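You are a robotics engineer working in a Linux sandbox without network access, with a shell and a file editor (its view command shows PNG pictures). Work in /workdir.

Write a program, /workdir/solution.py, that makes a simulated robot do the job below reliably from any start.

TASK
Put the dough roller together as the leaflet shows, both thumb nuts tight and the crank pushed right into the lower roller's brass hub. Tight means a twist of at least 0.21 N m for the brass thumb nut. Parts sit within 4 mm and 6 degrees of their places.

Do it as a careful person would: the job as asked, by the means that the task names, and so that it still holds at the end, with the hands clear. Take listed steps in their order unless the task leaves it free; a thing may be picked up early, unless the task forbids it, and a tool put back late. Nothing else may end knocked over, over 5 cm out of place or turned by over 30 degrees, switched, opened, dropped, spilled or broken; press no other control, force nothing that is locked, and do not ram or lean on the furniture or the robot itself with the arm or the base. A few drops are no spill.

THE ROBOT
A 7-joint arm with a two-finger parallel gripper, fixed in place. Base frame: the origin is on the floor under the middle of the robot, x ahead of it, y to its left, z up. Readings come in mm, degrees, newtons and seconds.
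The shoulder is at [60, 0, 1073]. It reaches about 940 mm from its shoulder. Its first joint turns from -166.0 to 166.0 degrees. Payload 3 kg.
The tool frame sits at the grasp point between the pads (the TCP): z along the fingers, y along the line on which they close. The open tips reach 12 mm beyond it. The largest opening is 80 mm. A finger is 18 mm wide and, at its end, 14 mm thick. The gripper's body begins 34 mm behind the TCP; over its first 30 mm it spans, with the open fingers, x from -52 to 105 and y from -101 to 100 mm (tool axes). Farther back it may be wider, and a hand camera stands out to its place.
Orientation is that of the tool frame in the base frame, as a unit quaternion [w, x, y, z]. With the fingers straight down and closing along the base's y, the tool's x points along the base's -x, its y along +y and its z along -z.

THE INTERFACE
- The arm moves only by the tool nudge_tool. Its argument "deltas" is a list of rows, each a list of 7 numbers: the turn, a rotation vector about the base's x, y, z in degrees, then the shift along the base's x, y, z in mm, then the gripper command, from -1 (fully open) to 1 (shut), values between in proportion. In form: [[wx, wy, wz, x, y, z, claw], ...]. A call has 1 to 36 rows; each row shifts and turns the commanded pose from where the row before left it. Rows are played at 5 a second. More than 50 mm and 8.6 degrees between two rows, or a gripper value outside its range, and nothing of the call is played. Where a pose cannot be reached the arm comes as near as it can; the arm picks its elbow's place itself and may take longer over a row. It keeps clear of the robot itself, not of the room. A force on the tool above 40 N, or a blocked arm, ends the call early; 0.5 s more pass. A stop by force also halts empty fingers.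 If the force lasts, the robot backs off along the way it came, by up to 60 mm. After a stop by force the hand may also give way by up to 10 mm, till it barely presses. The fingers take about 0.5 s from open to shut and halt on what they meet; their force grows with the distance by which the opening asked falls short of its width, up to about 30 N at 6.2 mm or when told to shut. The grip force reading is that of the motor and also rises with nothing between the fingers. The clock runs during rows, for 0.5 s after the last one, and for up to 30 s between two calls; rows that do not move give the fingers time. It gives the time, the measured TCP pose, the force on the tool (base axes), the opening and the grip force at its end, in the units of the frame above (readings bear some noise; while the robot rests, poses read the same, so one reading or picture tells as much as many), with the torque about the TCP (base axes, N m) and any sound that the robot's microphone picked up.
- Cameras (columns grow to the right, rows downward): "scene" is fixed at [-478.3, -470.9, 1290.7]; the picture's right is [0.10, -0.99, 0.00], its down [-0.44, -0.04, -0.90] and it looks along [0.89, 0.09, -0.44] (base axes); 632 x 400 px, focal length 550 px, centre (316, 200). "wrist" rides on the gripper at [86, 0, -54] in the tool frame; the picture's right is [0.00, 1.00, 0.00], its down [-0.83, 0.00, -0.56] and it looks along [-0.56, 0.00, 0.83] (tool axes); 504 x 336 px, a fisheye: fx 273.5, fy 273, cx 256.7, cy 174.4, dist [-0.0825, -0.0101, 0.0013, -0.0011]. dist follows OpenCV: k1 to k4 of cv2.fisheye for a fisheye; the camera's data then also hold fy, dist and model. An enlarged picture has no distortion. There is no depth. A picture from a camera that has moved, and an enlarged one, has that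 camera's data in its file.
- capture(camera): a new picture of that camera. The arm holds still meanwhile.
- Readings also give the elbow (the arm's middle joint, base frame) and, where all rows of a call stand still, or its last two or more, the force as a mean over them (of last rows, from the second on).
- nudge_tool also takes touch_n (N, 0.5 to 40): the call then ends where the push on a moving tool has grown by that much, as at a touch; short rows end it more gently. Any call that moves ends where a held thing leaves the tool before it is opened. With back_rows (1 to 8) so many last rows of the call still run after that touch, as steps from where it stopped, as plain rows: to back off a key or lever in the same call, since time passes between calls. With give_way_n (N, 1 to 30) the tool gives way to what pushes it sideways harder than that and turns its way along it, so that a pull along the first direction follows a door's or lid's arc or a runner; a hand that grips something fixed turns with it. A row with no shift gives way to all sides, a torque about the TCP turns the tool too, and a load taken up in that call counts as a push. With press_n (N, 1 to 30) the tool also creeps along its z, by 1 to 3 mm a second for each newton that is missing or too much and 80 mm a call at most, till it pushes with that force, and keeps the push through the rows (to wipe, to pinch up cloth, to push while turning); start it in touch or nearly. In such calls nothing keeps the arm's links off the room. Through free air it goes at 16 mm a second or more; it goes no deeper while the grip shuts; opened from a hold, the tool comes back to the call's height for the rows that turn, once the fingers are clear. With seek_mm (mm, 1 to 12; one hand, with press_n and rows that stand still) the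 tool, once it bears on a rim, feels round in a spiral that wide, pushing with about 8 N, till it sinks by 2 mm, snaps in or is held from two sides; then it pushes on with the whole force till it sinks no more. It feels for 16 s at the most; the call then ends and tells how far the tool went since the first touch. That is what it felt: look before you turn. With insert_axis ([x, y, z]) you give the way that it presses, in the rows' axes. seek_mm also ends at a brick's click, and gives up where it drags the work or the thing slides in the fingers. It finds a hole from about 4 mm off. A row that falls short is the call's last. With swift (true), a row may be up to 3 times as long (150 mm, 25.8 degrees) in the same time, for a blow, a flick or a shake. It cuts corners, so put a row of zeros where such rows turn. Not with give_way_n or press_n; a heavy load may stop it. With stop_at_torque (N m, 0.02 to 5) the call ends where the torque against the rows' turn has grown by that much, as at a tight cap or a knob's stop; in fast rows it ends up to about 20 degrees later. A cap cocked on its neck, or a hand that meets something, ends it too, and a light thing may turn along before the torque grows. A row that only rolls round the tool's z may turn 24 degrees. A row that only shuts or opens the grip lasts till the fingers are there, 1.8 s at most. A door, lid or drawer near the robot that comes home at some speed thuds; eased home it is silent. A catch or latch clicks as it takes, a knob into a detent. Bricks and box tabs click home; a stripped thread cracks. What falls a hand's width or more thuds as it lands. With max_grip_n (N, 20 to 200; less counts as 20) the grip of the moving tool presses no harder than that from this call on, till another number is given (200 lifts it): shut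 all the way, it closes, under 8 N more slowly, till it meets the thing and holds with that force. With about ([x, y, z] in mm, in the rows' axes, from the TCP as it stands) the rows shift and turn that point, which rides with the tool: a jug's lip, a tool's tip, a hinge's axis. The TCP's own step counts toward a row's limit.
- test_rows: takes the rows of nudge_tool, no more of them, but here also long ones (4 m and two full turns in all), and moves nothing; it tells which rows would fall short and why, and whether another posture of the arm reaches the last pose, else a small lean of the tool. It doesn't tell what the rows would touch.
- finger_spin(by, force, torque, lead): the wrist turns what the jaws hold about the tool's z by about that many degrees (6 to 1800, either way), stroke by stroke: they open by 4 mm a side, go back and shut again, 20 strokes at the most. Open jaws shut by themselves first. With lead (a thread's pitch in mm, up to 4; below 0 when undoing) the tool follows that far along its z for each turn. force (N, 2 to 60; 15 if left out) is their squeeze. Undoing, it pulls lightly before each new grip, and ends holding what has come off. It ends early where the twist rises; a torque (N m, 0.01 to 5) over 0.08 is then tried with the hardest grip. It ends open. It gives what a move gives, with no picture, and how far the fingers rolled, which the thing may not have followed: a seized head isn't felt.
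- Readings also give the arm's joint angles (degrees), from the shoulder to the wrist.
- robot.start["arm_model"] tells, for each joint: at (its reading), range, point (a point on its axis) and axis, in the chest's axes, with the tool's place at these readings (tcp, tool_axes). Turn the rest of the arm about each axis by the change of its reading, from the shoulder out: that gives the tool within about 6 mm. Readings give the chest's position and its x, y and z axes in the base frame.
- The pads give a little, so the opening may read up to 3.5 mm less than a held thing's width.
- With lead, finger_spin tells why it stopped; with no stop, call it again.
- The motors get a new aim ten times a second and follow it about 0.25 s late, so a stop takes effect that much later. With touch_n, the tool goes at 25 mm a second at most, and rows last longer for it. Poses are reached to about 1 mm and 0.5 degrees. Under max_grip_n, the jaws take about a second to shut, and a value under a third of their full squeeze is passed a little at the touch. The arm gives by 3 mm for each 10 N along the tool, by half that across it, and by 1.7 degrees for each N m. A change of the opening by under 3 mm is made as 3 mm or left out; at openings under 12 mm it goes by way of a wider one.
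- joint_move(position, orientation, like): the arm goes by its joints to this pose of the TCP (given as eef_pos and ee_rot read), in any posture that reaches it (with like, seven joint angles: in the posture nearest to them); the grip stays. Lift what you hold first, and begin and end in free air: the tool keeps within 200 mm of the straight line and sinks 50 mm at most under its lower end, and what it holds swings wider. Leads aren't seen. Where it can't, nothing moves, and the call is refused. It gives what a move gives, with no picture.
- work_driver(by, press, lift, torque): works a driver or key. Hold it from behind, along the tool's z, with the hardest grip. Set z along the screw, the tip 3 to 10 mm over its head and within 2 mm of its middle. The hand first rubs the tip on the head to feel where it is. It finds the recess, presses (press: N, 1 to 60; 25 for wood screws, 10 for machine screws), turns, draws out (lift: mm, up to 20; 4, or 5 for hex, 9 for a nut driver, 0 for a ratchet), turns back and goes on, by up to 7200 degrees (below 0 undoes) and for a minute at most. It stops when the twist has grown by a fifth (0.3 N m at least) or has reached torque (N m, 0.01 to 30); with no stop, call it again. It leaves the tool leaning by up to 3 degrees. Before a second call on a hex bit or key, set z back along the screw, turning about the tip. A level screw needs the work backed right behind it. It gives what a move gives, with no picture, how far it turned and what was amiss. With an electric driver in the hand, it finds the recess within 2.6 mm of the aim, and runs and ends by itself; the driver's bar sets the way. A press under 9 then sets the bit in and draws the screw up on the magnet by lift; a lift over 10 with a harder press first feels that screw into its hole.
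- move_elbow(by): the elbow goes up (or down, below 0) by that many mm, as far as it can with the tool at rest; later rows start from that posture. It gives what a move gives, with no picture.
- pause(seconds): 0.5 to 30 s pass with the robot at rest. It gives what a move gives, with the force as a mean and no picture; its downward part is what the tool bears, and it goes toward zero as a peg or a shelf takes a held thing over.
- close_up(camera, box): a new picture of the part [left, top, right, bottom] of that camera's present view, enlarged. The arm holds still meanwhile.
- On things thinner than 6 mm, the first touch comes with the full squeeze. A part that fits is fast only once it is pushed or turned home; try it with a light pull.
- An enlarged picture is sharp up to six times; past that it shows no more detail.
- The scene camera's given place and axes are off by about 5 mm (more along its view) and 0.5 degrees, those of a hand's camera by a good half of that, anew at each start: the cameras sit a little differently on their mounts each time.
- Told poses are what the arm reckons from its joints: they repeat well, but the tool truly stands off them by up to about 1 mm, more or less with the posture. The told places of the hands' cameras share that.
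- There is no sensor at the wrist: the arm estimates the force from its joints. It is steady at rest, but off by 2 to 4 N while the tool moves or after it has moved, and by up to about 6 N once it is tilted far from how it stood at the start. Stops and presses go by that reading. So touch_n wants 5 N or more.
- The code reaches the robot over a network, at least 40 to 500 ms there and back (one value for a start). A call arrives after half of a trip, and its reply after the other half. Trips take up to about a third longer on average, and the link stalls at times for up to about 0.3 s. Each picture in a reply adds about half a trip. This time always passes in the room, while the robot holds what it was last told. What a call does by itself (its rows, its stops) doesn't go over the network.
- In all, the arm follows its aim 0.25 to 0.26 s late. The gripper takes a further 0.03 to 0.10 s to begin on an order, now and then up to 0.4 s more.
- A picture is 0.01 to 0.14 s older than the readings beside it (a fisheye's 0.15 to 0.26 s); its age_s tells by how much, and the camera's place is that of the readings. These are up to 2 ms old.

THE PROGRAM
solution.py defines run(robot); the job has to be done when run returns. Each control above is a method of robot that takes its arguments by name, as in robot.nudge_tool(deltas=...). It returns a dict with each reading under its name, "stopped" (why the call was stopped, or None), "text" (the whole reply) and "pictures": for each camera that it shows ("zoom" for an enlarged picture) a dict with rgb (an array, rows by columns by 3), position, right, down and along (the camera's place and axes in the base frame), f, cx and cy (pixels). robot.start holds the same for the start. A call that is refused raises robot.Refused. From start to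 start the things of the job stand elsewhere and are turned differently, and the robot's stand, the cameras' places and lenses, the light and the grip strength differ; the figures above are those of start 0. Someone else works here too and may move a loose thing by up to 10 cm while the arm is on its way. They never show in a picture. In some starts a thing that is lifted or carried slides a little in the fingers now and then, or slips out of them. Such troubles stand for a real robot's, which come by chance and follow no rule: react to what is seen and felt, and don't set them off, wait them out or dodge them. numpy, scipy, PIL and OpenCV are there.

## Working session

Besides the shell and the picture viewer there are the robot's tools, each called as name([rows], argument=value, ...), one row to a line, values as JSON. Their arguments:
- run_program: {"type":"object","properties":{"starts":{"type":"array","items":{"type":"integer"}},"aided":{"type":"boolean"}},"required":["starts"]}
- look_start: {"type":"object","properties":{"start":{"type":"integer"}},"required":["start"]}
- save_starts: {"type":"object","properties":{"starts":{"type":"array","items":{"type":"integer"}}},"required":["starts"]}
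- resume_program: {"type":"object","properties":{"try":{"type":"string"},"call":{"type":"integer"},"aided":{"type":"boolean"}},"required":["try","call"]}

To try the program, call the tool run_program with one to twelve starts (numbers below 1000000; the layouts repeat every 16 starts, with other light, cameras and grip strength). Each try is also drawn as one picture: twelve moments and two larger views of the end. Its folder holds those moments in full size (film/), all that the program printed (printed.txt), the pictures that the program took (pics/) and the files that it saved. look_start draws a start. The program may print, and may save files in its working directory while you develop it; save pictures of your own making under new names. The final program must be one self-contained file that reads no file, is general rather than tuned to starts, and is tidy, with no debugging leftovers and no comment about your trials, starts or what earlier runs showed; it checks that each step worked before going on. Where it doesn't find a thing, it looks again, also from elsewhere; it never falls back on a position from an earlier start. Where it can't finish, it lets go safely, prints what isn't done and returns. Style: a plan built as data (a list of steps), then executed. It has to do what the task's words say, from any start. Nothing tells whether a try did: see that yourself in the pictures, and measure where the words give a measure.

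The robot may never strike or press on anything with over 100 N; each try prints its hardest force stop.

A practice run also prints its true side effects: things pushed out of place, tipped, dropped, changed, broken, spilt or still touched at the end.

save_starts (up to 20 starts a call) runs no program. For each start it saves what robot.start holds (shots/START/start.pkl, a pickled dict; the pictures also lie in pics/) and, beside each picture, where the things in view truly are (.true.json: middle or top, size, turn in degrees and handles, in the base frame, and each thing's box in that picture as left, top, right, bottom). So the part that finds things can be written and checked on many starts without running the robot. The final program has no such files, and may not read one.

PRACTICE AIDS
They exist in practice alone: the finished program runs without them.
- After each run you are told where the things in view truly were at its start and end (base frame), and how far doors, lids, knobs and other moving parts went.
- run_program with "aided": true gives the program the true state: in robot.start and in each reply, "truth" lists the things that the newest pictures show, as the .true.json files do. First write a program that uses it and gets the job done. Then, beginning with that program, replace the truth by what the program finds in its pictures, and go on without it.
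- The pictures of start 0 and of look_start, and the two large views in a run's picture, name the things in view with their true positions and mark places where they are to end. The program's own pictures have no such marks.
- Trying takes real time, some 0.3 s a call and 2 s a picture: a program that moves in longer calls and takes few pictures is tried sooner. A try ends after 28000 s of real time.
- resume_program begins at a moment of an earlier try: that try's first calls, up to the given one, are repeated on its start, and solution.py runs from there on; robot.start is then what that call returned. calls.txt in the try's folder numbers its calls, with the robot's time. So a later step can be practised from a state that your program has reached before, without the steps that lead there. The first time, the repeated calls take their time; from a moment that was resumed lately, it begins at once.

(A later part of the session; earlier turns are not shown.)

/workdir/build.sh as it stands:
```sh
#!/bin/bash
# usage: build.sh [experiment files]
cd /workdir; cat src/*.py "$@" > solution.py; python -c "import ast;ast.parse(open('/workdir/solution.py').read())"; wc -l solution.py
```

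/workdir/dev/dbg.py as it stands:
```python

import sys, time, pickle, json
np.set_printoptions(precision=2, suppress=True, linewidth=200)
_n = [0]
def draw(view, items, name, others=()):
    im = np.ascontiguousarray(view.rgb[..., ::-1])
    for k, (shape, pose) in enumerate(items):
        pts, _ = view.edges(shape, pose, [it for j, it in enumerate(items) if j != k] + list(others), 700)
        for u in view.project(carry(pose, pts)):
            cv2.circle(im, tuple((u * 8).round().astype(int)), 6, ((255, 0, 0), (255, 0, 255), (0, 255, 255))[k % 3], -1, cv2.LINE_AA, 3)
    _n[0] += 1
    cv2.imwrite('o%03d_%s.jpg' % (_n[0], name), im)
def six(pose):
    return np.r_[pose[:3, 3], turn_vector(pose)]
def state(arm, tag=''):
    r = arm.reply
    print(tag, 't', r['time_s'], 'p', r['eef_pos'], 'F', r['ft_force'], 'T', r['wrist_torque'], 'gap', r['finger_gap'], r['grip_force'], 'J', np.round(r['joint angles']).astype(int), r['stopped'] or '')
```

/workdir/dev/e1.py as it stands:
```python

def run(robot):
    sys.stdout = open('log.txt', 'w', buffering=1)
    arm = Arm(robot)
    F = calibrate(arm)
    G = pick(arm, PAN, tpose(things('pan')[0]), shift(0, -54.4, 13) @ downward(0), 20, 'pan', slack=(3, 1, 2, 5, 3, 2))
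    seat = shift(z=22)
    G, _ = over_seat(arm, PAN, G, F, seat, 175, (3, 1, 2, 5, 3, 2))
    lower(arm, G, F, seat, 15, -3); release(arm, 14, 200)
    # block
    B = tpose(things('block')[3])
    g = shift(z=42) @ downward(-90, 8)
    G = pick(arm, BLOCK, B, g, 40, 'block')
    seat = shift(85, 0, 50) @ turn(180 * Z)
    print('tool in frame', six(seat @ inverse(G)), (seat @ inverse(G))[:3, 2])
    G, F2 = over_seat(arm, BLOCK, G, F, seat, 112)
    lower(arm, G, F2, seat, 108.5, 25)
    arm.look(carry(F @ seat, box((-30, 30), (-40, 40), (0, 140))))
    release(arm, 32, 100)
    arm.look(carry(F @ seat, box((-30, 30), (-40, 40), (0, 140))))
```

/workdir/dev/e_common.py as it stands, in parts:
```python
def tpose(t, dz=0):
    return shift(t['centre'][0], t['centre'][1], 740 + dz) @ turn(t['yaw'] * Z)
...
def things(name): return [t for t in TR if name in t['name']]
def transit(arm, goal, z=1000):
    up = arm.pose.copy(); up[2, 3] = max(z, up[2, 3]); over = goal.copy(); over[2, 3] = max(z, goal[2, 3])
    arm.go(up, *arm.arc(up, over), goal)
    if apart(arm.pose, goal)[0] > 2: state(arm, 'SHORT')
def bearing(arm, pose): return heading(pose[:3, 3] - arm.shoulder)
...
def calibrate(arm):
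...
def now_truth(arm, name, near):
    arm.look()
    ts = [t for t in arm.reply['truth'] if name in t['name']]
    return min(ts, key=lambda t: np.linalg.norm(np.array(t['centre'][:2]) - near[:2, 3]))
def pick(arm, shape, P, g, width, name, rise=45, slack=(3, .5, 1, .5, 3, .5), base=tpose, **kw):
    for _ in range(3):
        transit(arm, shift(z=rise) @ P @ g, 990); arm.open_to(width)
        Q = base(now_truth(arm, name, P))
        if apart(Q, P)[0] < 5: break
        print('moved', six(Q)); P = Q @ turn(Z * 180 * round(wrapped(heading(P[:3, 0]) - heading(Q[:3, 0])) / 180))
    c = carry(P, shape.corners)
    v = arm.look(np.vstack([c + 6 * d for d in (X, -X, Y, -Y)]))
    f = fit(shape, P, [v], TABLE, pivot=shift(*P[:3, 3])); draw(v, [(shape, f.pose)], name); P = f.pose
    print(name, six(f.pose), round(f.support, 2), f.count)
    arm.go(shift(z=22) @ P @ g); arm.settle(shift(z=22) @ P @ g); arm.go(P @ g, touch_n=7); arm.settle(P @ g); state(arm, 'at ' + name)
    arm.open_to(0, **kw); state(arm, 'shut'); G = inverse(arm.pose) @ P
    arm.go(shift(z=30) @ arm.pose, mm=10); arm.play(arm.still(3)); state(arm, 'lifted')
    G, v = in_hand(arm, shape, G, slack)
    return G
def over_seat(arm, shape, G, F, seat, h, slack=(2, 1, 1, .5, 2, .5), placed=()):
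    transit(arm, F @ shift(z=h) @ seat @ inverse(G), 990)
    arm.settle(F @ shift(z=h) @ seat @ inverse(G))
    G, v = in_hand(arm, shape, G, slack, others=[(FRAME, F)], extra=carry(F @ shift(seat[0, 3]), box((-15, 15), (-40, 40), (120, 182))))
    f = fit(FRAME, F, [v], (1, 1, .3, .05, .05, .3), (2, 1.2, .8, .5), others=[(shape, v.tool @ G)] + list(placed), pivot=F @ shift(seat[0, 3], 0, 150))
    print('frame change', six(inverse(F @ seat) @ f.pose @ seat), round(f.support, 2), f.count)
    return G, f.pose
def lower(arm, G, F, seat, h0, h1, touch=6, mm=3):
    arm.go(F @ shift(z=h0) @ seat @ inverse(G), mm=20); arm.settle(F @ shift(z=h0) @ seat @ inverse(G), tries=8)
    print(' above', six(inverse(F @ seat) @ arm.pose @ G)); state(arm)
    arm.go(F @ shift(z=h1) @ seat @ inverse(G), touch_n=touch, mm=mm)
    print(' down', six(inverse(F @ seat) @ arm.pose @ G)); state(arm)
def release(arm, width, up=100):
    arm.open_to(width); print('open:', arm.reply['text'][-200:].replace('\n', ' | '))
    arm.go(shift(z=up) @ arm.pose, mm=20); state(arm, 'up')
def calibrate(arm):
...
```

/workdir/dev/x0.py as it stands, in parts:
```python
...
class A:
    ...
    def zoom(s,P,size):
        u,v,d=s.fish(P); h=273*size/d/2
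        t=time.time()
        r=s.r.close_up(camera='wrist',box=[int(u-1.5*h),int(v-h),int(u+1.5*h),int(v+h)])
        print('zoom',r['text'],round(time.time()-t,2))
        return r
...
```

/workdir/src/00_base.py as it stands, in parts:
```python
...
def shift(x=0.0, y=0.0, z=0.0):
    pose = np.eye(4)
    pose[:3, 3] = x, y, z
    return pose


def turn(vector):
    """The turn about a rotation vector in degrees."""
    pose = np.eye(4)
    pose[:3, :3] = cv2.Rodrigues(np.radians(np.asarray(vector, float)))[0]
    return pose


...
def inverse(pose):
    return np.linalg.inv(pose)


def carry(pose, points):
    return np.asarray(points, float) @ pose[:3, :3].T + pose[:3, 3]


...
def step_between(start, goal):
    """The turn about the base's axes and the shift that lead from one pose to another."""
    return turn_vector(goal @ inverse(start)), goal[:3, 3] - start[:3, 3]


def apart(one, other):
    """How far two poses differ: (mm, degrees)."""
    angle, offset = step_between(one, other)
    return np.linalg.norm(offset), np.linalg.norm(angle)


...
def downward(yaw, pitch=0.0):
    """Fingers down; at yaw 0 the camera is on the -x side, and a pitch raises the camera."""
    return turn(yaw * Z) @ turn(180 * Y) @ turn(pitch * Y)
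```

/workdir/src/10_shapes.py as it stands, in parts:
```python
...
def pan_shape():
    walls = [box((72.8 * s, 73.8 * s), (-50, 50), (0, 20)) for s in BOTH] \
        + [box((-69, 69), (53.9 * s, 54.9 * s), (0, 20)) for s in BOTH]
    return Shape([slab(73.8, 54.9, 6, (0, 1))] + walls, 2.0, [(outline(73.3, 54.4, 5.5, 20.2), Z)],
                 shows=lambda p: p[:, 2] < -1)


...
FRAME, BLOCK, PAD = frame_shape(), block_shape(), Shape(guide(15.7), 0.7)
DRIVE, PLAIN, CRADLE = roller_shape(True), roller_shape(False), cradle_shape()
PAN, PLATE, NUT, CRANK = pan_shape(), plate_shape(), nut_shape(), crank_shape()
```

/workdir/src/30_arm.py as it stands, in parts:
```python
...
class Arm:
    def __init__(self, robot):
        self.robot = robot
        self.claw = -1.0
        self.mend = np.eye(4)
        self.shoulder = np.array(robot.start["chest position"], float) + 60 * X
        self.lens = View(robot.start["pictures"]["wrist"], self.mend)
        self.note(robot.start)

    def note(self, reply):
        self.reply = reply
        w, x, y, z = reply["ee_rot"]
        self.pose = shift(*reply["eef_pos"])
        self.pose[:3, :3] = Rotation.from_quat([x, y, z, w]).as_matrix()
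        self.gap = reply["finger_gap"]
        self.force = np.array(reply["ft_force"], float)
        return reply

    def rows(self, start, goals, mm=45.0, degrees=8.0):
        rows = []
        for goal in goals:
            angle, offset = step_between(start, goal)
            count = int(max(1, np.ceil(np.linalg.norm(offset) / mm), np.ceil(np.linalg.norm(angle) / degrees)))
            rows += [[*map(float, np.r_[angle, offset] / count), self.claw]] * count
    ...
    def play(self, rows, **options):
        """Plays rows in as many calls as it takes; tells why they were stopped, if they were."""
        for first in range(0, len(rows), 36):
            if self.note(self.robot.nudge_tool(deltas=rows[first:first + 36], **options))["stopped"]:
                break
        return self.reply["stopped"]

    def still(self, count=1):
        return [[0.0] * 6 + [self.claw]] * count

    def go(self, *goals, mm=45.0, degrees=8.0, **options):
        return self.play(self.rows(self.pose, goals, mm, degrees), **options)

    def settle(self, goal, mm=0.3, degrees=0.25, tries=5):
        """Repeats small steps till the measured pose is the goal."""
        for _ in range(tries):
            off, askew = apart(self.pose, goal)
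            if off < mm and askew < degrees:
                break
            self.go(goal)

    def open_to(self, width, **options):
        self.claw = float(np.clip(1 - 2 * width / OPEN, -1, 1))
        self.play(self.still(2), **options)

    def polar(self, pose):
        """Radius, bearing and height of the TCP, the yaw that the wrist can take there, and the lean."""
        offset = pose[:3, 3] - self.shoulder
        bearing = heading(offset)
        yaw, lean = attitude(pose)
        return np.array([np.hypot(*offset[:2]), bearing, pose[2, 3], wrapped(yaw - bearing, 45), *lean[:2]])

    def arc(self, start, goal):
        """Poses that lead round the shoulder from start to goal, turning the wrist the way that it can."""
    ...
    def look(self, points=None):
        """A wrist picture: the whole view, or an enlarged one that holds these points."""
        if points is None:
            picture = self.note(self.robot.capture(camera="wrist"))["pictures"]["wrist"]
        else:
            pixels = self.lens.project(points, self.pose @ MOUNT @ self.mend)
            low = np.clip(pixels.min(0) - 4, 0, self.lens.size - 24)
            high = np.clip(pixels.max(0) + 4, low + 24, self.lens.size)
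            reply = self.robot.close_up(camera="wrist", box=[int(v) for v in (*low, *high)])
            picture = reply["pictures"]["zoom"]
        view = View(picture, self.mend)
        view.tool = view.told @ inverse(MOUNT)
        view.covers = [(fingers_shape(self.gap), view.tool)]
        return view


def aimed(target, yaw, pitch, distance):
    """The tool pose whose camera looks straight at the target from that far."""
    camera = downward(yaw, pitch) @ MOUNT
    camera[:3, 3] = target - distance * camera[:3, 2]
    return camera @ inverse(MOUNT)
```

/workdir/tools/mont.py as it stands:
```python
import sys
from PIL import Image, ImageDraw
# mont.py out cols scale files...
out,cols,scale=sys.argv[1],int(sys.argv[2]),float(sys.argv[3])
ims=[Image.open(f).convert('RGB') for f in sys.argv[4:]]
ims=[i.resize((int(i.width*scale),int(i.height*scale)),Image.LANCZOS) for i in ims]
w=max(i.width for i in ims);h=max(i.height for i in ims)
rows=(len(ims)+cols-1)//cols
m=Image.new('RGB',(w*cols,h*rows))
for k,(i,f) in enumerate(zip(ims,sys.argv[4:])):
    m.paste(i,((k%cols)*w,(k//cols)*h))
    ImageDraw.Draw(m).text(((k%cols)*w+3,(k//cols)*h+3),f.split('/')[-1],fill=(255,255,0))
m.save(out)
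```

View /tmp/a.png

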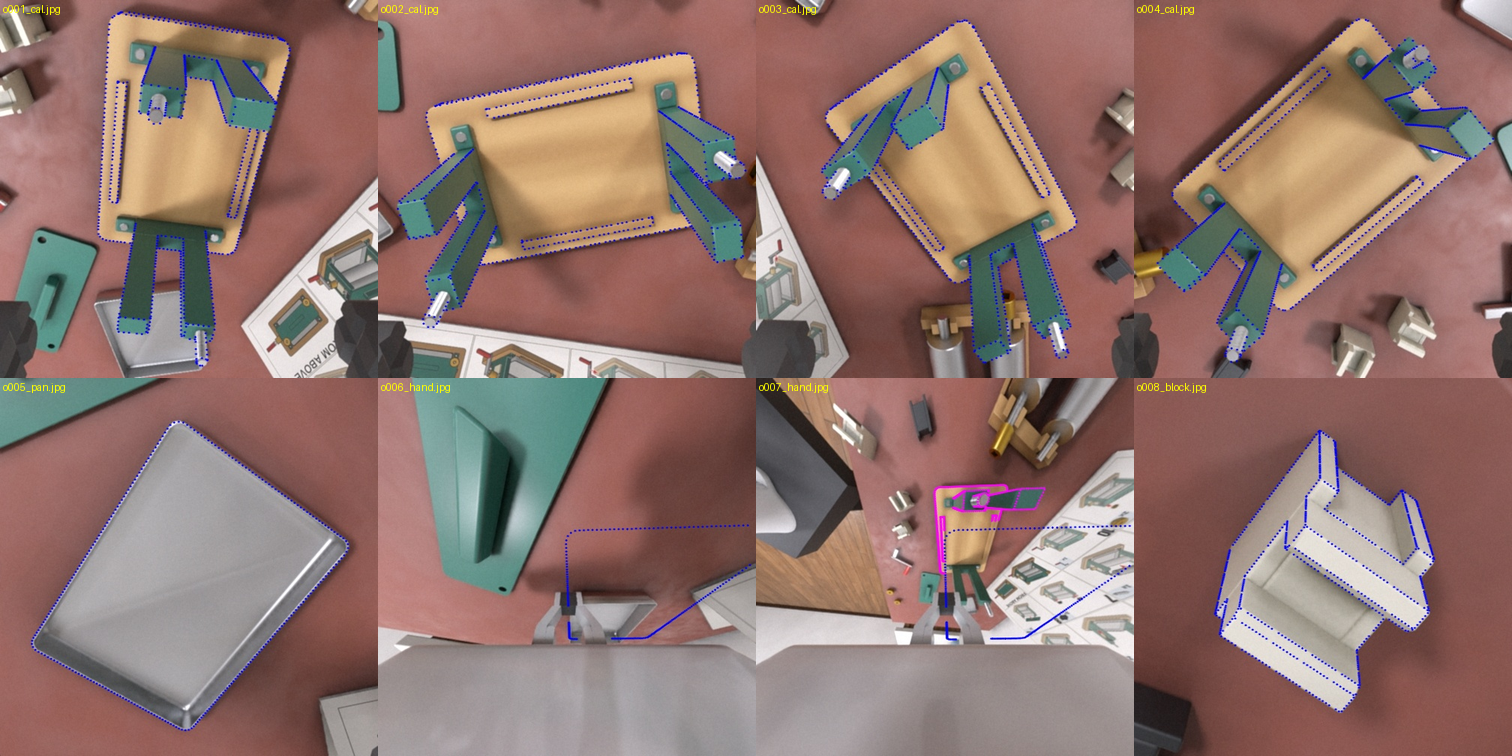

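```bash
cd /workdir; python - <<'E'
import re
p='src/30_arm.py'; s=open(p).read()
s=s.replace('''picture = self.note(self.robot.capture(camera="wrist"))["pictures"]["wrist"]''','''picture = self.robot.capture(camera="wrist")["pictures"]["wrist"]''')
open(p,'w').write(s)
p='dev/e_common.py'; s=open(p).read()
s=s.replace("""    arm.look()
    ts = [t for t in arm.reply['truth']""","""    ts = [t for t in arm.robot.capture(camera='wrist')['truth']""")
open(p,'w').write(s)
E
cat > tools/last.sh <<'E'
#!/bin/bash
# usage: last.sh cols scale n_overlays n_zooms
cd /workdir; d=$(ls -d runs/*/ | tail -1); cat $d/log.txt | cut -c1-260; rm -f /tmp/a.png
python tools/mont.py /tmp/a.png $1 $2 $(ls $d/o*.jpg 2>/dev/null | tail -$3) $(ls $d/pics/*zoom.png | tail -$4)
E
chmod +x tools/last.sh; ./build.sh dev/dbg.py dev/e_common.py dev/e1.py
```

```text
605 solution.py
```

run_program(starts=[1], aided=true)

```text
start 1: the program ran to its end; ended at 123 s after 93 calls; force stops 0; side effects: none; picture: runs/012_start1/film.png
truly, at the start (base frame, mm): dough roller frame middle [403.0, 382.0, 831.0], turned -31.0 degrees; steel flour pan middle [628.0, 249.0, 750.0], turned -11.0 degrees; cream bearing block middle [252.0, 303.0, 763.0], turned 172.0 degrees; cream bearing block middle [154.0, 306.0, 763.0], turned 19.0 degrees; cream bearing block middle [293.0, 260.0, 763.0], turned 80.0 degrees; cream bearing block middle [58.0, 414.0, 763.0], turned 143.0 degrees; black pressure pad middle [191.0, 405.0, 748.0], turned 71.0 degrees; black pressure pad middle [108.0, 462.0, 748.0], turned 67.0 degrees; drive roller middle [227.0, 581.0, 768.0], turned -57.0 degrees; plain roller middle [282.0, 633.0, 768.0], turned -57.0 degrees; green bridge plate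 middle [527.0, 152.0, 752.0], turned -45.0 degrees; crank with a red handle middle [364.0, 167.0, 748.0], turned -67.0 degrees; brass thumb nut middle [440.0, 14.0, 748.0], turned -27.0 degrees; brass thumb nut middle [507.0, -19.0, 748.0], turned 44.0 degrees; wooden roller cradle middle [250.0, 612.0, 755.0], turned -57.0 degrees; leaflet middle [611.0, 585.0, 873.0], turned -52.0 degrees
truly, at the end (base frame, mm): dough roller frame middle [403.0, 382.0, 831.0], turned -30.0 degrees; steel flour pan middle [405.0, 379.0, 773.0], turned -30.0 degrees; cream bearing block middle [252.0, 303.0, 763.0], turned 172.0 degrees; cream bearing block middle [154.0, 306.0, 763.0], turned 19.0 degrees; cream bearing block middle [293.0, 260.0, 763.0], turned 80.0 degrees; cream bearing block middle [477.0, 339.0, 814.0], turned 150.0 degrees; black pressure pad middle [191.0, 405.0, 748.0], turned 71.0 degrees; black pressure pad middle [108.0, 462.0, 748.0], turned 67.0 degrees; drive roller middle [227.0, 581.0, 768.0], turned -57.0 degrees; plain roller middle [282.0, 633.0, 768.0], turned -57.0 degrees; green bridge plate middle [527.0, 152.0, 752.0], turned -45.0 degrees; crank with a red handle middle [364.0, 167.0, 748.0], turned -67.0 degrees; brass thumb nut middle [440.0, 14.0, 748.0], turned -27.0 degrees; brass thumb nut middle [507.0, -19.0, 748.0], turned 44.0 degrees; leaflet middle [611.0, 585.0, 873.0], turned -52.0 degrees; wooden roller cradle middle [250.0, 612.0, 755.0], turned -57.0 degrees
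```

```bash
cd /workdir; tools/last.sh 4 0.75 6 2
```

```text
frame [403.17 381.52 739.54  -0.1   -0.03 -30.46] 0.8300851 3000 mend [-1.77  1.34  4.26 -0.04  0.04  0.08]
pan [626.72 247.83 740.28   0.03  -0.02 -11.  ] 0.97 225
at pan t 42.7 p [617.2, 194.8, 756.0] F [-5.8, -3.0, 30.4] T [0.6, -0.16, 0.09] gap 19.5 0.1 J [ 37  40 -16 115  23  28  15] 
shut t 44.1 p [617.5, 194.3, 756.1] F [-3.5, -2.0, 29.6] T [0.32, 0.02, -0.09] gap 2.8 35.8 J [ 37  40 -17 115  23  28  15] 
lifted t 46.8 p [613.2, 193.9, 771.6] F [0.6, -0.1, -1.5] T [-0.05, 0.21, -0.06] gap 2.8 36.3 J [ 39  38 -18 116  21  30  17] 
hand change [ 0.42 -0.18  1.15  0.23 -0.1  -0.08] 0.9 200
hand change [ 0.09 -0.11 -0.87  0.86 -0.04  0.32] 0.75 194
frame change [-0.38 -0.87  0.04 -0.01  0.01 -0.04] 0.94 482
 above [-0.07 -0.64 14.34 -0.2  -0.23 -0.03]
 t 66.1 p [376.8, 333.8, 792.3] F [-14.4, 8.5, 3.7] T [0.02, 0.39, 0.33] gap 2.8 36.2 J [ 59  20 -10 144  12  16  68] 
 down [-0.38 -0.59 13.9  -0.15  0.02  0.08]
 t 67.3 p [376.7, 333.9, 791.8] F [-1.5, 1.2, 1.7] T [-0.2, 0.2, 0.18] gap 2.8 36.0 J [ 58  20 -10 144  13  16  67] stopped in row 2: the force on the tool changed by as much as was asked; the commanded pose now lies on the row's line, as far along as the tool
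open: , 15.6, 67.5] | elbow: [168.1, 149.1, 1341.8] | joints allow a turn about the tool's z of: [90.0, -330.0] | chest position: [0.0, 0.2, 1073.0] | chest axes: [[1.0, 0.0, 0.0], [0.0, 1.0, 0.0], [0.0, 0.0, 1.0]]
up t 71.4 p [377.4, 333.4, 991.7] F [-0.6, -0.5, 0.4] T [0.07, 0.06, -0.14] gap 13.8 0.1 J [ 60  -9 -14 142  -3  46  79] 
block [ 58.6  413.45 739.96  -0.01  -0.05 142.99] 0.92 500
at block t 90.2 p [58.1, 412.8, 782.1] F [0.1, -0.9, 1.8] T [0.11, 0.06, -0.06] gap 39.8 0.0 J [ 89  18   2 148  11  22  26] 
shut t 91.6 p [58.2, 412.9, 782.3] F [-0.1, -2.0, 1.4] T [0.23, 0.0, -0.09] gap 25.0 35.3 J [ 89  18   2 148  11  22  26] 
lifted t 94.3 p [58.6, 412.7, 811.8] F [0.1, -1.1, 0.4] T [0.05, -0.04, -0.19] gap 25.0 36.0 J [ 89  12   1 149  10  26  28] 
hand change [-1.37 -0.29 -0.2   0.22  0.67 -0.21] 0.84 454
tool in frame [  84.72   -2.03   92.32  123.2  -123.7     8.03] [ 0.   -0.13 -0.99]
hand change [ 0.13 -0.15 -0.03 -0.15  0.02 -0.07] 0.9 454
frame change [-0.69 -0.5  -0.1  -0.01 -0.02  0.17] 0.85 329
 above [ -0.28   0.13 107.59   0.33  -0.21   0.24]
 t 113.3 p [476.4, 337.3, 939.4] F [0.1, -0.6, 0.7] T [0.04, 0.0, -0.01] gap 24.8 35.7 J [ 64  12 -24 123   3  53 -22] 
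 down [ 0.11 -0.46 44.42 -0.39 -0.07  0.29]
 t 118.6 p [476.0, 337.5, 876.2] F [-1.2, -1.9, 1.2] T [0.25, -0.05, 0.06] gap 24.8 36.5 J [ 62  19 -22 125   7  44 -24] stopped in row 23: the force on the tool changed by as much as was asked; the commanded pose now lies on the row's line, as far along as th
open: 44.0, -24.6] | elbow: [170.9, 140.1, 1346.0] | joints allow a turn about the tool's z of: [170.0, -200.0] | chest position: [0.0, 0.2, 1073.0] | chest axes: [[1.0, 0.0, 0.0], [0.0, 1.0, 0.0], [0.0, 0.0, 1.0]]
up t 122.1 p [476.3, 336.8, 976.6] F [1.0, 0.1, -0.7] T [-0.15, 0.26, -0.12] gap 31.8 0.1 J [ 62   8 -23 122   1  57 -21] 
```

View /tmp/a.png

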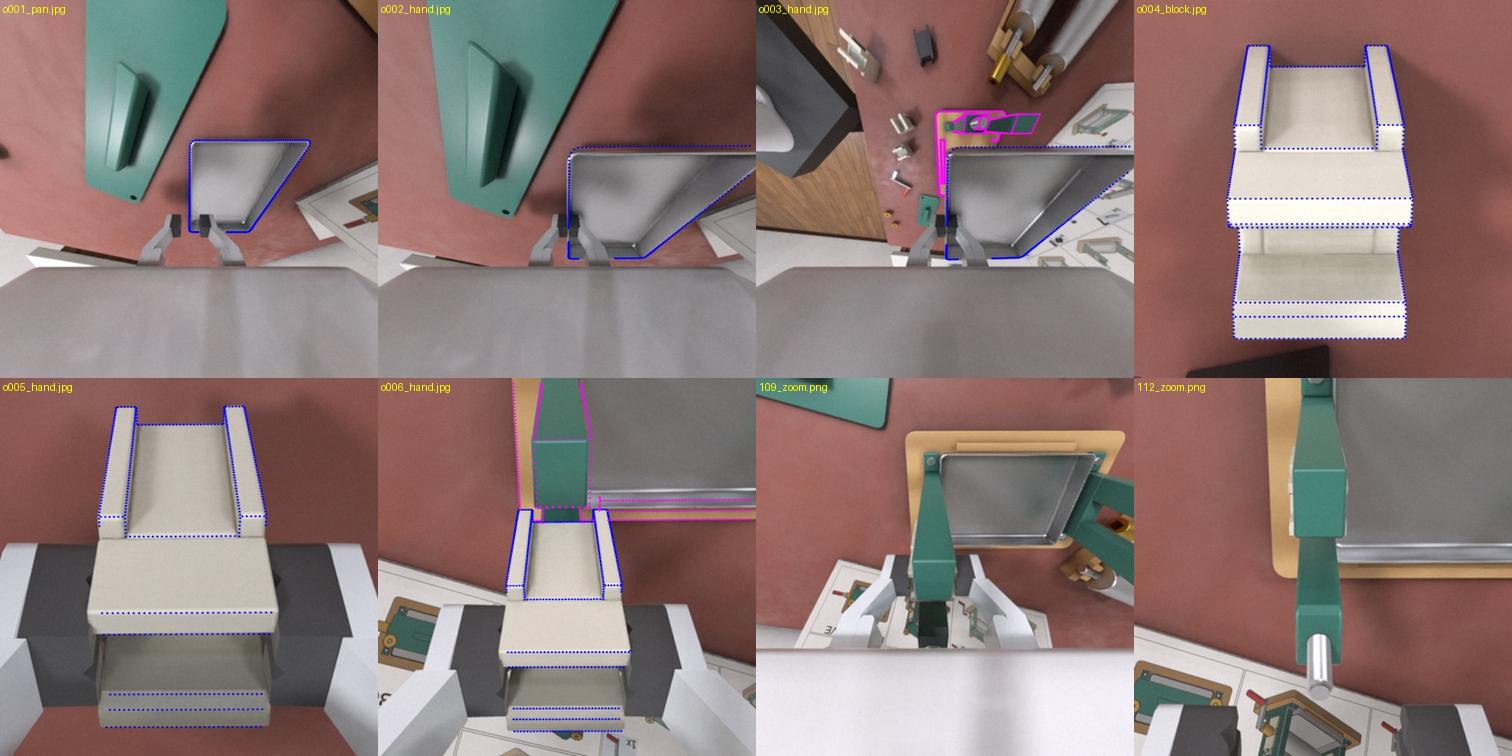

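```bash
cd /workdir; python - <<'E'
from PIL import Image
a=Image.open('runs/012_start1/o003_hand.jpg').crop((220,170,504,370)).resize((994,700),Image.BICUBIC)
b=Image.open('runs/010_start1/o005_pan.jpg').crop((300,120,504,320)).resize((700,700),Image.BICUBIC)
im=Image.new('RGB',(1694,700)); im.paste(a,(0,0)); im.paste(b,(994,0)); im.save('/tmp/a.png')
E
```

```text
(no output)
```

View /tmp/a.png

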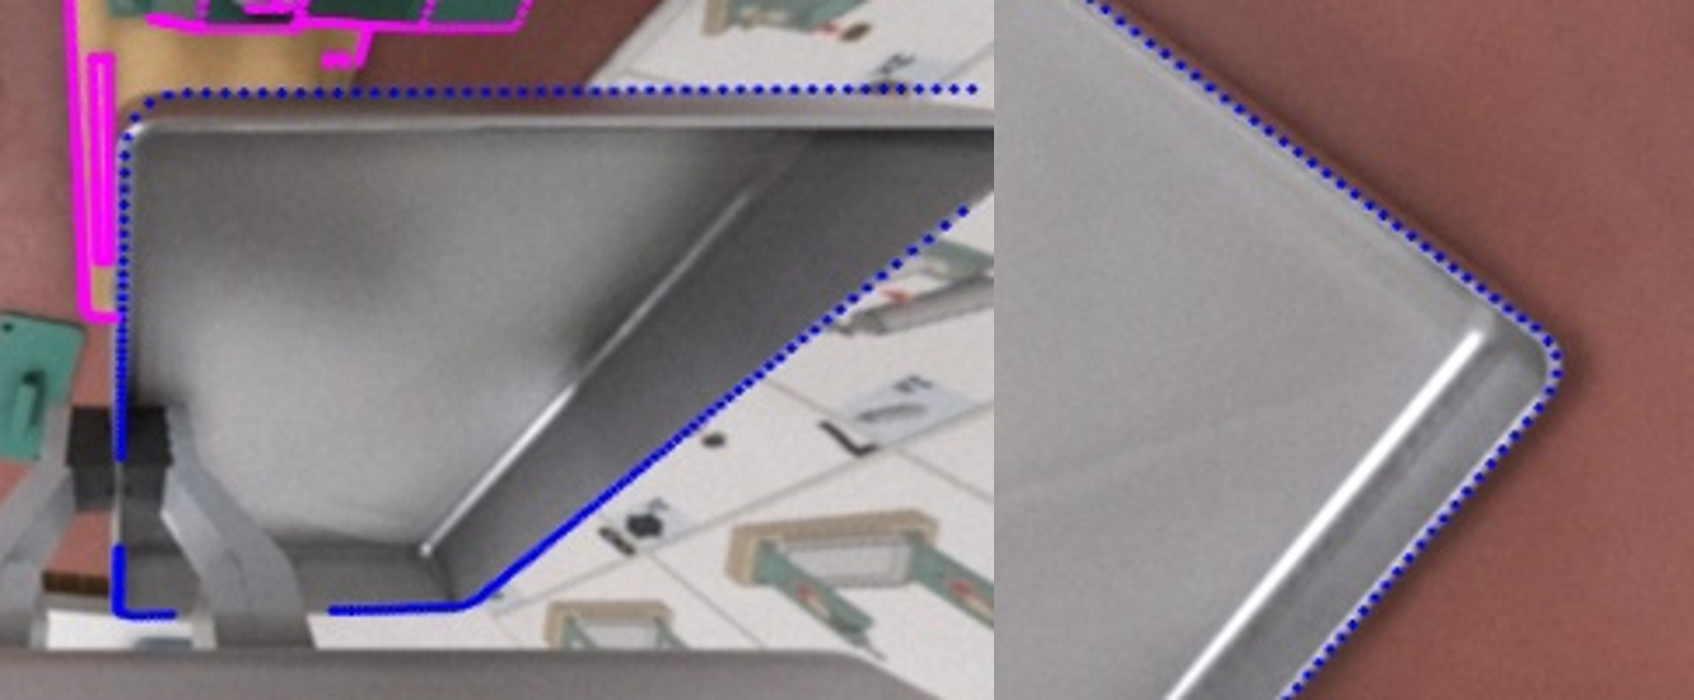

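```bash
cd /workdir; cat > dev/e2.py <<'E'

def run(robot):
    sys.stdout = open('log.txt', 'w', buffering=1)
    arm = Arm(robot); rng = np.random.default_rng(0)
    goal = shift(470, 200, 960) @ downward(40, 8)
    cmd = [arm.pose.copy()]
    def cgo(*goals, **k):
        mm = k.pop('mm', 45); extra = k.pop('still', 0)
        arm.play(arm.rows(cmd[0], goals, mm) + arm.still(extra), **k); cmd[0] = goals[-1]
    def err(g):
        a, o = step_between(g, arm.pose); return np.r_[o, a]
    cgo(*arm.arc(arm.pose, goal))
    def rnd(): return shift(*rng.normal(0, 15, 3)) @ goal @ turn(rng.normal(0, 5, 3))
    for name in ('plain', 'still5', 'down', 'ring', 'ringrot'):
        E = []
        for k in range(6):
            if name == 'plain': cgo(rnd(), goal)
            if name == 'still5': cgo(rnd(), goal, still=6)
            if name == 'down': cgo(rnd(), shift(z=12) @ goal); cgo(goal, mm=4)
            if name == 'ring':
                cgo(rnd(), goal, *[shift(*(np.array([1, 1, 1]) * a)) @ goal for a in (2, -1.6, 1.3, -1, .8, -.6, .4, -.2, 0)])
            if name == 'ringrot':
                cgo(rnd(), goal, *[shift(*(np.array([1, 1, 1]) * a)) @ goal @ turn(np.array([1, -1, 1]) * a * .4) for a in np.repeat((2, -1.6, 1.3, -1, .8, -.6, .4, -.2, 0), 2)])
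            E.append(err(goal))
        print(name, 'mean', np.mean(E, 0), 'sd', np.std(E, 0))
    for trial in range(4):
        cgo(rnd()); bias = np.zeros(6); out = []
        for k in range(4):
            g = shift(*bias[:3]) @ goal; g[:3, :3] = (turn(bias[3:]) @ goal)[:3, :3]
            cgo(shift(z=8) @ g, shift(z=4) @ g, shift(z=2) @ g, g); e = err(goal); bias -= e; print('comp', k, e)
        for dz in (1.5, 3, 6, 12):
            cgo(shift(z=-dz) @ g, mm=1.5); print('   on', dz, err(shift(z=-dz) @ goal))
E
./build.sh dev/dbg.py dev/e_common.py dev/e2.py
```

```text
617 solution.py
```

run_program(starts=[1], aided=true)

```text
start 1: the program ran to its end; ended at 138 s after 73 calls; force stops 0; side effects: none; picture: runs/013_start1/film.png
truly, at the start (base frame, mm): dough roller frame middle [403.0, 382.0, 831.0], turned -31.0 degrees; steel flour pan middle [628.0, 249.0, 750.0], turned -11.0 degrees; cream bearing block middle [252.0, 303.0, 763.0], turned 172.0 degrees; cream bearing block middle [154.0, 306.0, 763.0], turned 19.0 degrees; cream bearing block middle [293.0, 260.0, 763.0], turned 80.0 degrees; cream bearing block middle [58.0, 414.0, 763.0], turned 143.0 degrees; black pressure pad middle [191.0, 405.0, 748.0], turned 71.0 degrees; black pressure pad middle [108.0, 462.0, 748.0], turned 67.0 degrees; drive roller middle [227.0, 581.0, 768.0], turned -57.0 degrees; plain roller middle [282.0, 633.0, 768.0], turned -57.0 degrees; green bridge plate middle [527.0, 152.0, 752.0], turned -45.0 degrees; crank with a red handle middle [364.0, 167.0, 748.0], turned -67.0 degrees; brass thumb nut middle [440.0, 14.0, 748.0], turned -27.0 degrees; brass thumb nut middle [507.0, -19.0, 748.0], turned 44.0 degrees; wooden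 roller cradle middle [250.0, 612.0, 755.0], turned -57.0 degrees; leaflet middle [611.0, 585.0, 873.0], turned -52.0 degrees
truly, at the end (base frame, mm): dough roller frame middle [403.0, 382.0, 831.0], turned -31.0 degrees; steel flour pan middle [628.0, 249.0, 750.0], turned -11.0 degrees; cream bearing block middle [252.0, 303.0, 763.0], turned 172.0 degrees; cream bearing block middle [154.0, 306.0, 763.0], turned 19.0 degrees; cream bearing block middle [293.0, 260.0, 763.0], turned 80.0 degrees; cream bearing block middle [58.0, 414.0, 763.0], turned 143.0 degrees; black pressure pad middle [191.0, 405.0, 748.0], turned 71.0 degrees; black pressure pad middle [108.0, 462.0, 748.0], turned 67.0 degrees; drive roller middle [227.0, 581.0, 768.0], turned -57.0 degrees; plain roller middle [282.0, 633.0, 768.0], turned -57.0 degrees; green bridge plate middle [527.0, 152.0, 752.0], turned -45.0 degrees; crank with a red handle middle [364.0, 167.0, 748.0], turned -67.0 degrees; brass thumb nut middle [440.0, 14.0, 748.0], turned -27.0 degrees; brass thumb nut middle [507.0, -19.0, 748.0], turned 44.0 degrees; leaflet middle [611.0, 585.0, 873.0], turned -52.0 degrees
```

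```bash
cd /workdir; d=$(ls -d runs/*/ | tail -1); cat $d/log.txt
```

```text
plain mean [-0.07 -0.4   0.17  0.04  0.03  0.06] sd [0.23 0.33 0.26 0.09 0.09 0.09]
still5 mean [-0.1  -0.02  0.22  0.03 -0.06  0.07] sd [0.25 0.27 0.12 0.08 0.13 0.13]
down mean [-0.28  0.03  0.33  0.07 -0.13 -0.07] sd [0.16 0.28 0.19 0.08 0.11 0.1 ]
ring mean [-0.32 -0.03  0.13  0.06 -0.09  0.04] sd [0.13 0.17 0.23 0.07 0.15 0.09]
ringrot mean [-0.45 -0.28  0.07 -0.1  -0.1   0.07] sd [0.22 0.17 0.27 0.17 0.19 0.11]
comp 0 [-0.4  -0.3   0.1   0.07  0.07 -0.16]
comp 1 [-0.2   0.    0.4   0.07  0.07 -0.16]
comp 2 [ 0.    0.1  -0.8   0.09  0.1   0.35]
comp 3 [ 0.1   0.    0.9  -0.28 -0.3  -0.12]
   on 1.5 [ 0.1  -0.1   0.8  -0.28 -0.3  -0.12]
   on 3 [ 0.    0.    0.3  -0.28 -0.3  -0.12]
   on 6 [ 0.3   0.1   0.7  -0.28 -0.3  -0.12]
   on 12 [ 0.4   0.    0.8  -0.28 -0.3  -0.12]
comp 0 [-0.3  -0.1   0.2   0.05 -0.18 -0.04]
comp 1 [-0.1   0.1   0.1  -0.44  0.14 -0.09]
comp 2 [ 0.1   0.1   0.1  -0.   -0.07 -0.15]
comp 3 [0.2  0.1  0.2  0.2  0.14 0.34]
   on 1.5 [0.3  0.2  0.3  0.2  0.14 0.34]
   on 3 [ 0.4   0.1  -0.3   0.2   0.14  0.34]
   on 6 [0.6  0.   0.   0.2  0.14 0.34]
   on 12 [0.4  0.1  0.   0.2  0.14 0.34]
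comp 0 [-0.4  -0.1   0.2   0.13 -0.02  0.21]
comp 1 [-0.1  -0.1   0.4  -0.27  0.32 -0.26]
comp 2 [ 0.1   0.3   0.2   0.13 -0.02  0.21]
comp 3 [ 0.1   0.4  -0.6  -0.15 -0.38 -0.38]
   on 1.5 [ 0.    0.4   0.1  -0.15 -0.38 -0.38]
   on 3 [ 0.1   0.4  -0.7  -0.15 -0.38 -0.38]
   on 6 [ 0.1   0.2  -0.3  -0.15 -0.38 -0.38]
   on 12 [-0.2  -0.3  -0.1  -0.25 -0.41 -0.23]
comp 0 [-0.2   0.2   0.3  -0.26 -0.05 -0.24]
comp 1 [0.1  0.   0.   0.16 0.25 0.34]
comp 2 [ 0.    0.1  -0.2  -0.11 -0.11 -0.14]
comp 3 [-0.1   0.1   0.4  -0.11 -0.11 -0.14]
   on 1.5 [-0.2   0.2   0.5  -0.11 -0.11 -0.14]
   on 3 [-0.1   0.3   0.4  -0.11 -0.11 -0.14]
   on 6 [-0.6  -0.3   0.5  -0.11 -0.11 -0.14]
   on 12 [-0.4   0.    0.2  -0.11 -0.11 -0.14]
```

```bash
cd /workdir; python - <<'E'
p='src/30_arm.py'; s=open(p).read()
s=s.replace('''        self.note(robot.start)

    def note(self, reply):
        self.reply = reply
''','''        self.note(robot.start)

    def note(self, reply, meant=None):
        """Takes in a reply. aim follows the commanded pose, drawn a little towards the measured one."""
        self.reply = reply
''')
s=s.replace('''        self.force = np.array(reply["ft_force"], float)
        return reply
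''','''        self.force = np.array(reply["ft_force"], float)
        self.aim = self.pose
        if meant is not None and not reply["stopped"]:
            angle, offset = step_between(meant, self.pose)
            if np.linalg.norm(offset) < 1.5 and np.linalg.norm(angle) < 0.7:
                self.aim = stepped(meant, 0.25 * angle, 0.25 * offset)
        return reply
''')
s=s.replace('''            if self.note(self.robot.nudge_tool(deltas=rows[first:first + 36], **options))["stopped"]:
                break
''','''            part, meant = rows[first:first + 36], self.aim
            for row in part:
                meant = stepped(meant, row[:3], row[3:6])
            if self.note(self.robot.nudge_tool(deltas=part, **options), meant)["stopped"]:
                break
''')
s=s.replace("self.rows(self.pose, goals, mm, degrees)","self.rows(self.aim, goals, mm, degrees)")
a=s.index('    def settle'); b=s.index('    def open_to')
s=s[:a]+'''    def settle(self, goal, mm=0.3, axes=(X, Y), tries=4):
        """In free air: goes to the goal, then shifts on till the measured place is right along these axes."""
        self.go(goal)
        if apart(self.pose, goal)[1] > 0.6:
            self.go(goal)
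        for _ in range(tries):
            miss = np.array(axes) @ (goal[:3, 3] - self.pose[:3, 3])
            if not mm < np.linalg.norm(miss) < 3:
                break
            self.go(shift(*(0.8 * miss @ np.array(axes))) @ self.aim)

'''+s[b:]
open(p,'w').write(s)
p='src/00_base.py'; s=open(p).read()
s=s.replace('''def apart(''','''def stepped(pose, angle, offset):
    moved = turn(angle) @ pose
    moved[:3, 3] = pose[:3, 3] + offset
    return moved


def apart(''')
open(p,'w').write(s)
p='src/10_shapes.py'; s=open(p).read()
s=s.replace("shows=lambda p: p[:, 2] < -1)","shows=lambda p: (p[:, 2] < 0.1))")
open(p,'w').write(s)
p='dev/e_common.py'; s=open(p).read()
s=s.replace("arm.go(shift(z=22) @ P @ g); arm.settle(shift(z=22) @ P @ g); arm.go(P @ g, touch_n=7); arm.settle(P @ g);","arm.settle(shift(z=22) @ P @ g); arm.go(P @ g, touch_n=7);")
s=s.replace("    arm.go(F @ shift(z=h0) @ seat @ inverse(G), mm=20); arm.settle(F @ shift(z=h0) @ seat @ inverse(G), tries=8)","    arm.go(F @ shift(z=h0 + 2) @ seat @ inverse(G), mm=20); arm.settle(F @ shift(z=h0) @ seat @ inverse(G))")
s=s.replace("    arm.go(F @ shift(z=h1) @ seat @ inverse(G), touch_n=touch, mm=mm)","    arm.go(shift(z=h1 - h0) @ arm.aim, touch_n=touch, mm=mm)")
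s=s.replace("print('open:', arm.reply['text'][-200:].replace('\\n', ' | '))","print('open:', [k for k in arm.reply if 'sound' in k or 'hear' in k], arm.reply['text'][:60].replace('\\n', ' | '))")
s=s.replace("r['stopped'] or ''","(r['stopped'] or '')[:60]")
open(p,'w').write(s)
p='dev/dbg.py'; s=open(p).read()
s=s.replace("r['stopped'] or ''","(r['stopped'] or '')[:60]")
open(p,'w').write(s)
E
cat > dev/e1.py <<'E'

def block(arm, F, B, side, level, yaw, pitch):
    G = pick(arm, BLOCK, B, shift(z=42) @ downward(yaw, pitch), 40, 'block')
    seats = [shift(85 * side, 0, 50 + 46.5 * level) @ turn(a * Z) for a in (0, 180)]
    seat = max(seats, key=lambda s: (s @ inverse(G))[1, 2] * side)
    top = 156.5 - seat[2, 3]
    G, F2 = over_seat(arm, BLOCK, G, F, seat, top + 5)
    lower(arm, G, F2, seat, top + 2, -3)
    release(arm, 32, 70)
def comfy(arm, P, gs):
    return min(gs, key=lambda g: abs(arm.polar(P @ g)[3] - 45))
def run(robot):
    sys.stdout = open('log.txt', 'w', buffering=1)
    arm = Arm(robot)
    F = calibrate(arm); pickle.dump((F, arm.mend), open('cal.pkl', 'wb'))
    G = pick(arm, PAN, tpose(things('pan')[0]), shift(0, -53.5, 18) @ downward(0), 20, 'pan', slack=(3, 1, 2, 5, 3, 2))
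    seat = shift(z=22)
    G, _ = over_seat(arm, PAN, G, F, seat, 175, (3, 1, 2, 5, 3, 2))
    lower(arm, G, F, seat, 15, -3); release(arm, 14, 200)
    bl = [tpose(t) for t in things('block')]
    def blk(k, side, level, pitch):
        yaw = min((90, -90), key=lambda y: abs(arm.polar(bl[k] @ downward(y))[3] - 45))
        block(arm, F, bl[k], side, level, yaw, pitch)
    blk(3, 1, 0, -8); blk(1, -1, 0, 8)
    def rpose(t):
        return tpose(t, 27.7) @ shift(-12.5 if 'drive' in t['name'] else 0)
    D = rpose(things('drive')[0])
    g = comfy(arm, D, [shift(z=3) @ downward(y, 15) for y in (0, 180)])
    G = pick(arm, DRIVE, D, g, 57, 'drive', rise=60, base=rpose)
    seat = shift(z=88)
    G, F2 = over_seat(arm, DRIVE, G, F, seat, 108)
    lower(arm, G, F, seat, 14, -4); release(arm, 57, 130)
    blk(0, 1, 1, -3); blk(2, -1, 1, 3)
    D = rpose(things('plain')[0])
    g = comfy(arm, D, [shift(z=3) @ downward(y, 5) for y in (0, 180)])
    G = pick(arm, PLAIN, D, g, 57, 'plain', rise=60, base=rpose)
    seat = shift(z=134.5)
    G, F2 = over_seat(arm, PLAIN, G, F, seat, 62)
    lower(arm, G, F, seat, 14, -4); release(arm, 57, 90)
    for t, side in zip(things('pad'), (1, -1)):
        P = tpose(t); g = comfy(arm, P, [shift(z=21) @ downward(y) for y in (90, -90)])
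        G = pick(arm, PAD, P, g, 40, 'pad')
        seat = comfy(arm, F, [shift(85 * side, 0, 143) @ turn(a * Z) @ inverse(G) for a in (0, 180)]) @ G
        G, F2 = over_seat(arm, PAD, G, F, seat, 19)
        lower(arm, G, F2, seat, 15.5, -3); release(arm, 32, 50)
    P = tpose(things('plate')[0]); g = comfy(arm, P, [shift(z=20) @ downward(y) for y in (0, 180)])
    G = pick(arm, PLATE, P, g, 30, 'plate')
    seat = comfy(arm, F, [shift(0, 0, 159) @ turn(a * Z) @ inverse(G) for a in (0, 180)]) @ G
    G, F2 = over_seat(arm, PLATE, G, F, seat, 30)
    lower(arm, G, F2, seat, 25, -4); release(arm, 30, 60)
    transit(arm, aimed(carry(F, 100 * Z), bearing(arm, F), 0, 300)); arm.look(carry(F, FRAME.corners))
E
./build.sh dev/dbg.py dev/e_common.py dev/e1.py
```

```text
654 solution.py
```

run_program(starts=[1], aided=true)

```text
start 1: the program ran to its end; ended at 369 s after 263 calls; force stops 0; side effects: none; picture: runs/014_start1/film.png
truly, at the start (base frame, mm): dough roller frame middle [403.0, 382.0, 831.0], turned -31.0 degrees; steel flour pan middle [628.0, 249.0, 750.0], turned -11.0 degrees; cream bearing block middle [252.0, 303.0, 763.0], turned 172.0 degrees; cream bearing block middle [154.0, 306.0, 763.0], turned 19.0 degrees; cream bearing block middle [293.0, 260.0, 763.0], turned 80.0 degrees; cream bearing block middle [58.0, 414.0, 763.0], turned 143.0 degrees; black pressure pad middle [191.0, 405.0, 748.0], turned 71.0 degrees; black pressure pad middle [108.0, 462.0, 748.0], turned 67.0 degrees; drive roller middle [227.0, 581.0, 768.0], turned -57.0 degrees; plain roller middle [282.0, 633.0, 768.0], turned -57.0 degrees; green bridge plate middle [527.0, 152.0, 752.0], turned -45.0 degrees; crank with a red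 handle middle [364.0, 167.0, 748.0], turned -67.0 degrees; brass thumb nut middle [440.0, 14.0, 748.0], turned -27.0 degrees; brass thumb nut middle [507.0, -19.0, 748.0], turned 44.0 degrees; wooden roller cradle middle [250.0, 612.0, 755.0], turned -57.0 degrees; leaflet middle [611.0, 585.0, 873.0], turned -52.0 degrees
truly, at the end (base frame, mm): dough roller frame middle [403.0, 382.0, 831.0], turned -31.0 degrees; steel flour pan middle [401.0, 382.0, 773.0], turned -31.0 degrees; cream bearing block middle [477.0, 339.0, 861.0], turned 149.0 degrees; cream bearing block middle [330.0, 426.0, 814.0], turned -30.0 degrees; cream bearing block middle [330.0, 425.0, 861.0], turned -30.0 degrees; cream bearing block middle [477.0, 339.0, 814.0], turned 149.0 degrees; black pressure pad middle [330.0, 425.0, 893.0], turned -31.0 degrees; drive roller middle [414.0, 375.0, 830.0], turned -31.0 degrees; plain roller middle [405.0, 381.0, 877.0], turned -31.0 degrees; green bridge plate middle [403.0, 382.0, 913.0], turned -31.0 degrees; crank with a red handle middle [364.0, 167.0, 748.0], turned -67.0 degrees; brass thumb nut middle [440.0, 14.0, 748.0], turned -27.0 degrees; brass thumb nut middle [507.0, -19.0, 748.0], turned 44.0 degrees; wooden roller cradle middle [251.0, 612.0, 755.0], turned -56.0 degrees; leaflet middle [611.0, 585.0, 873.0], turned -52.0 degrees
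```

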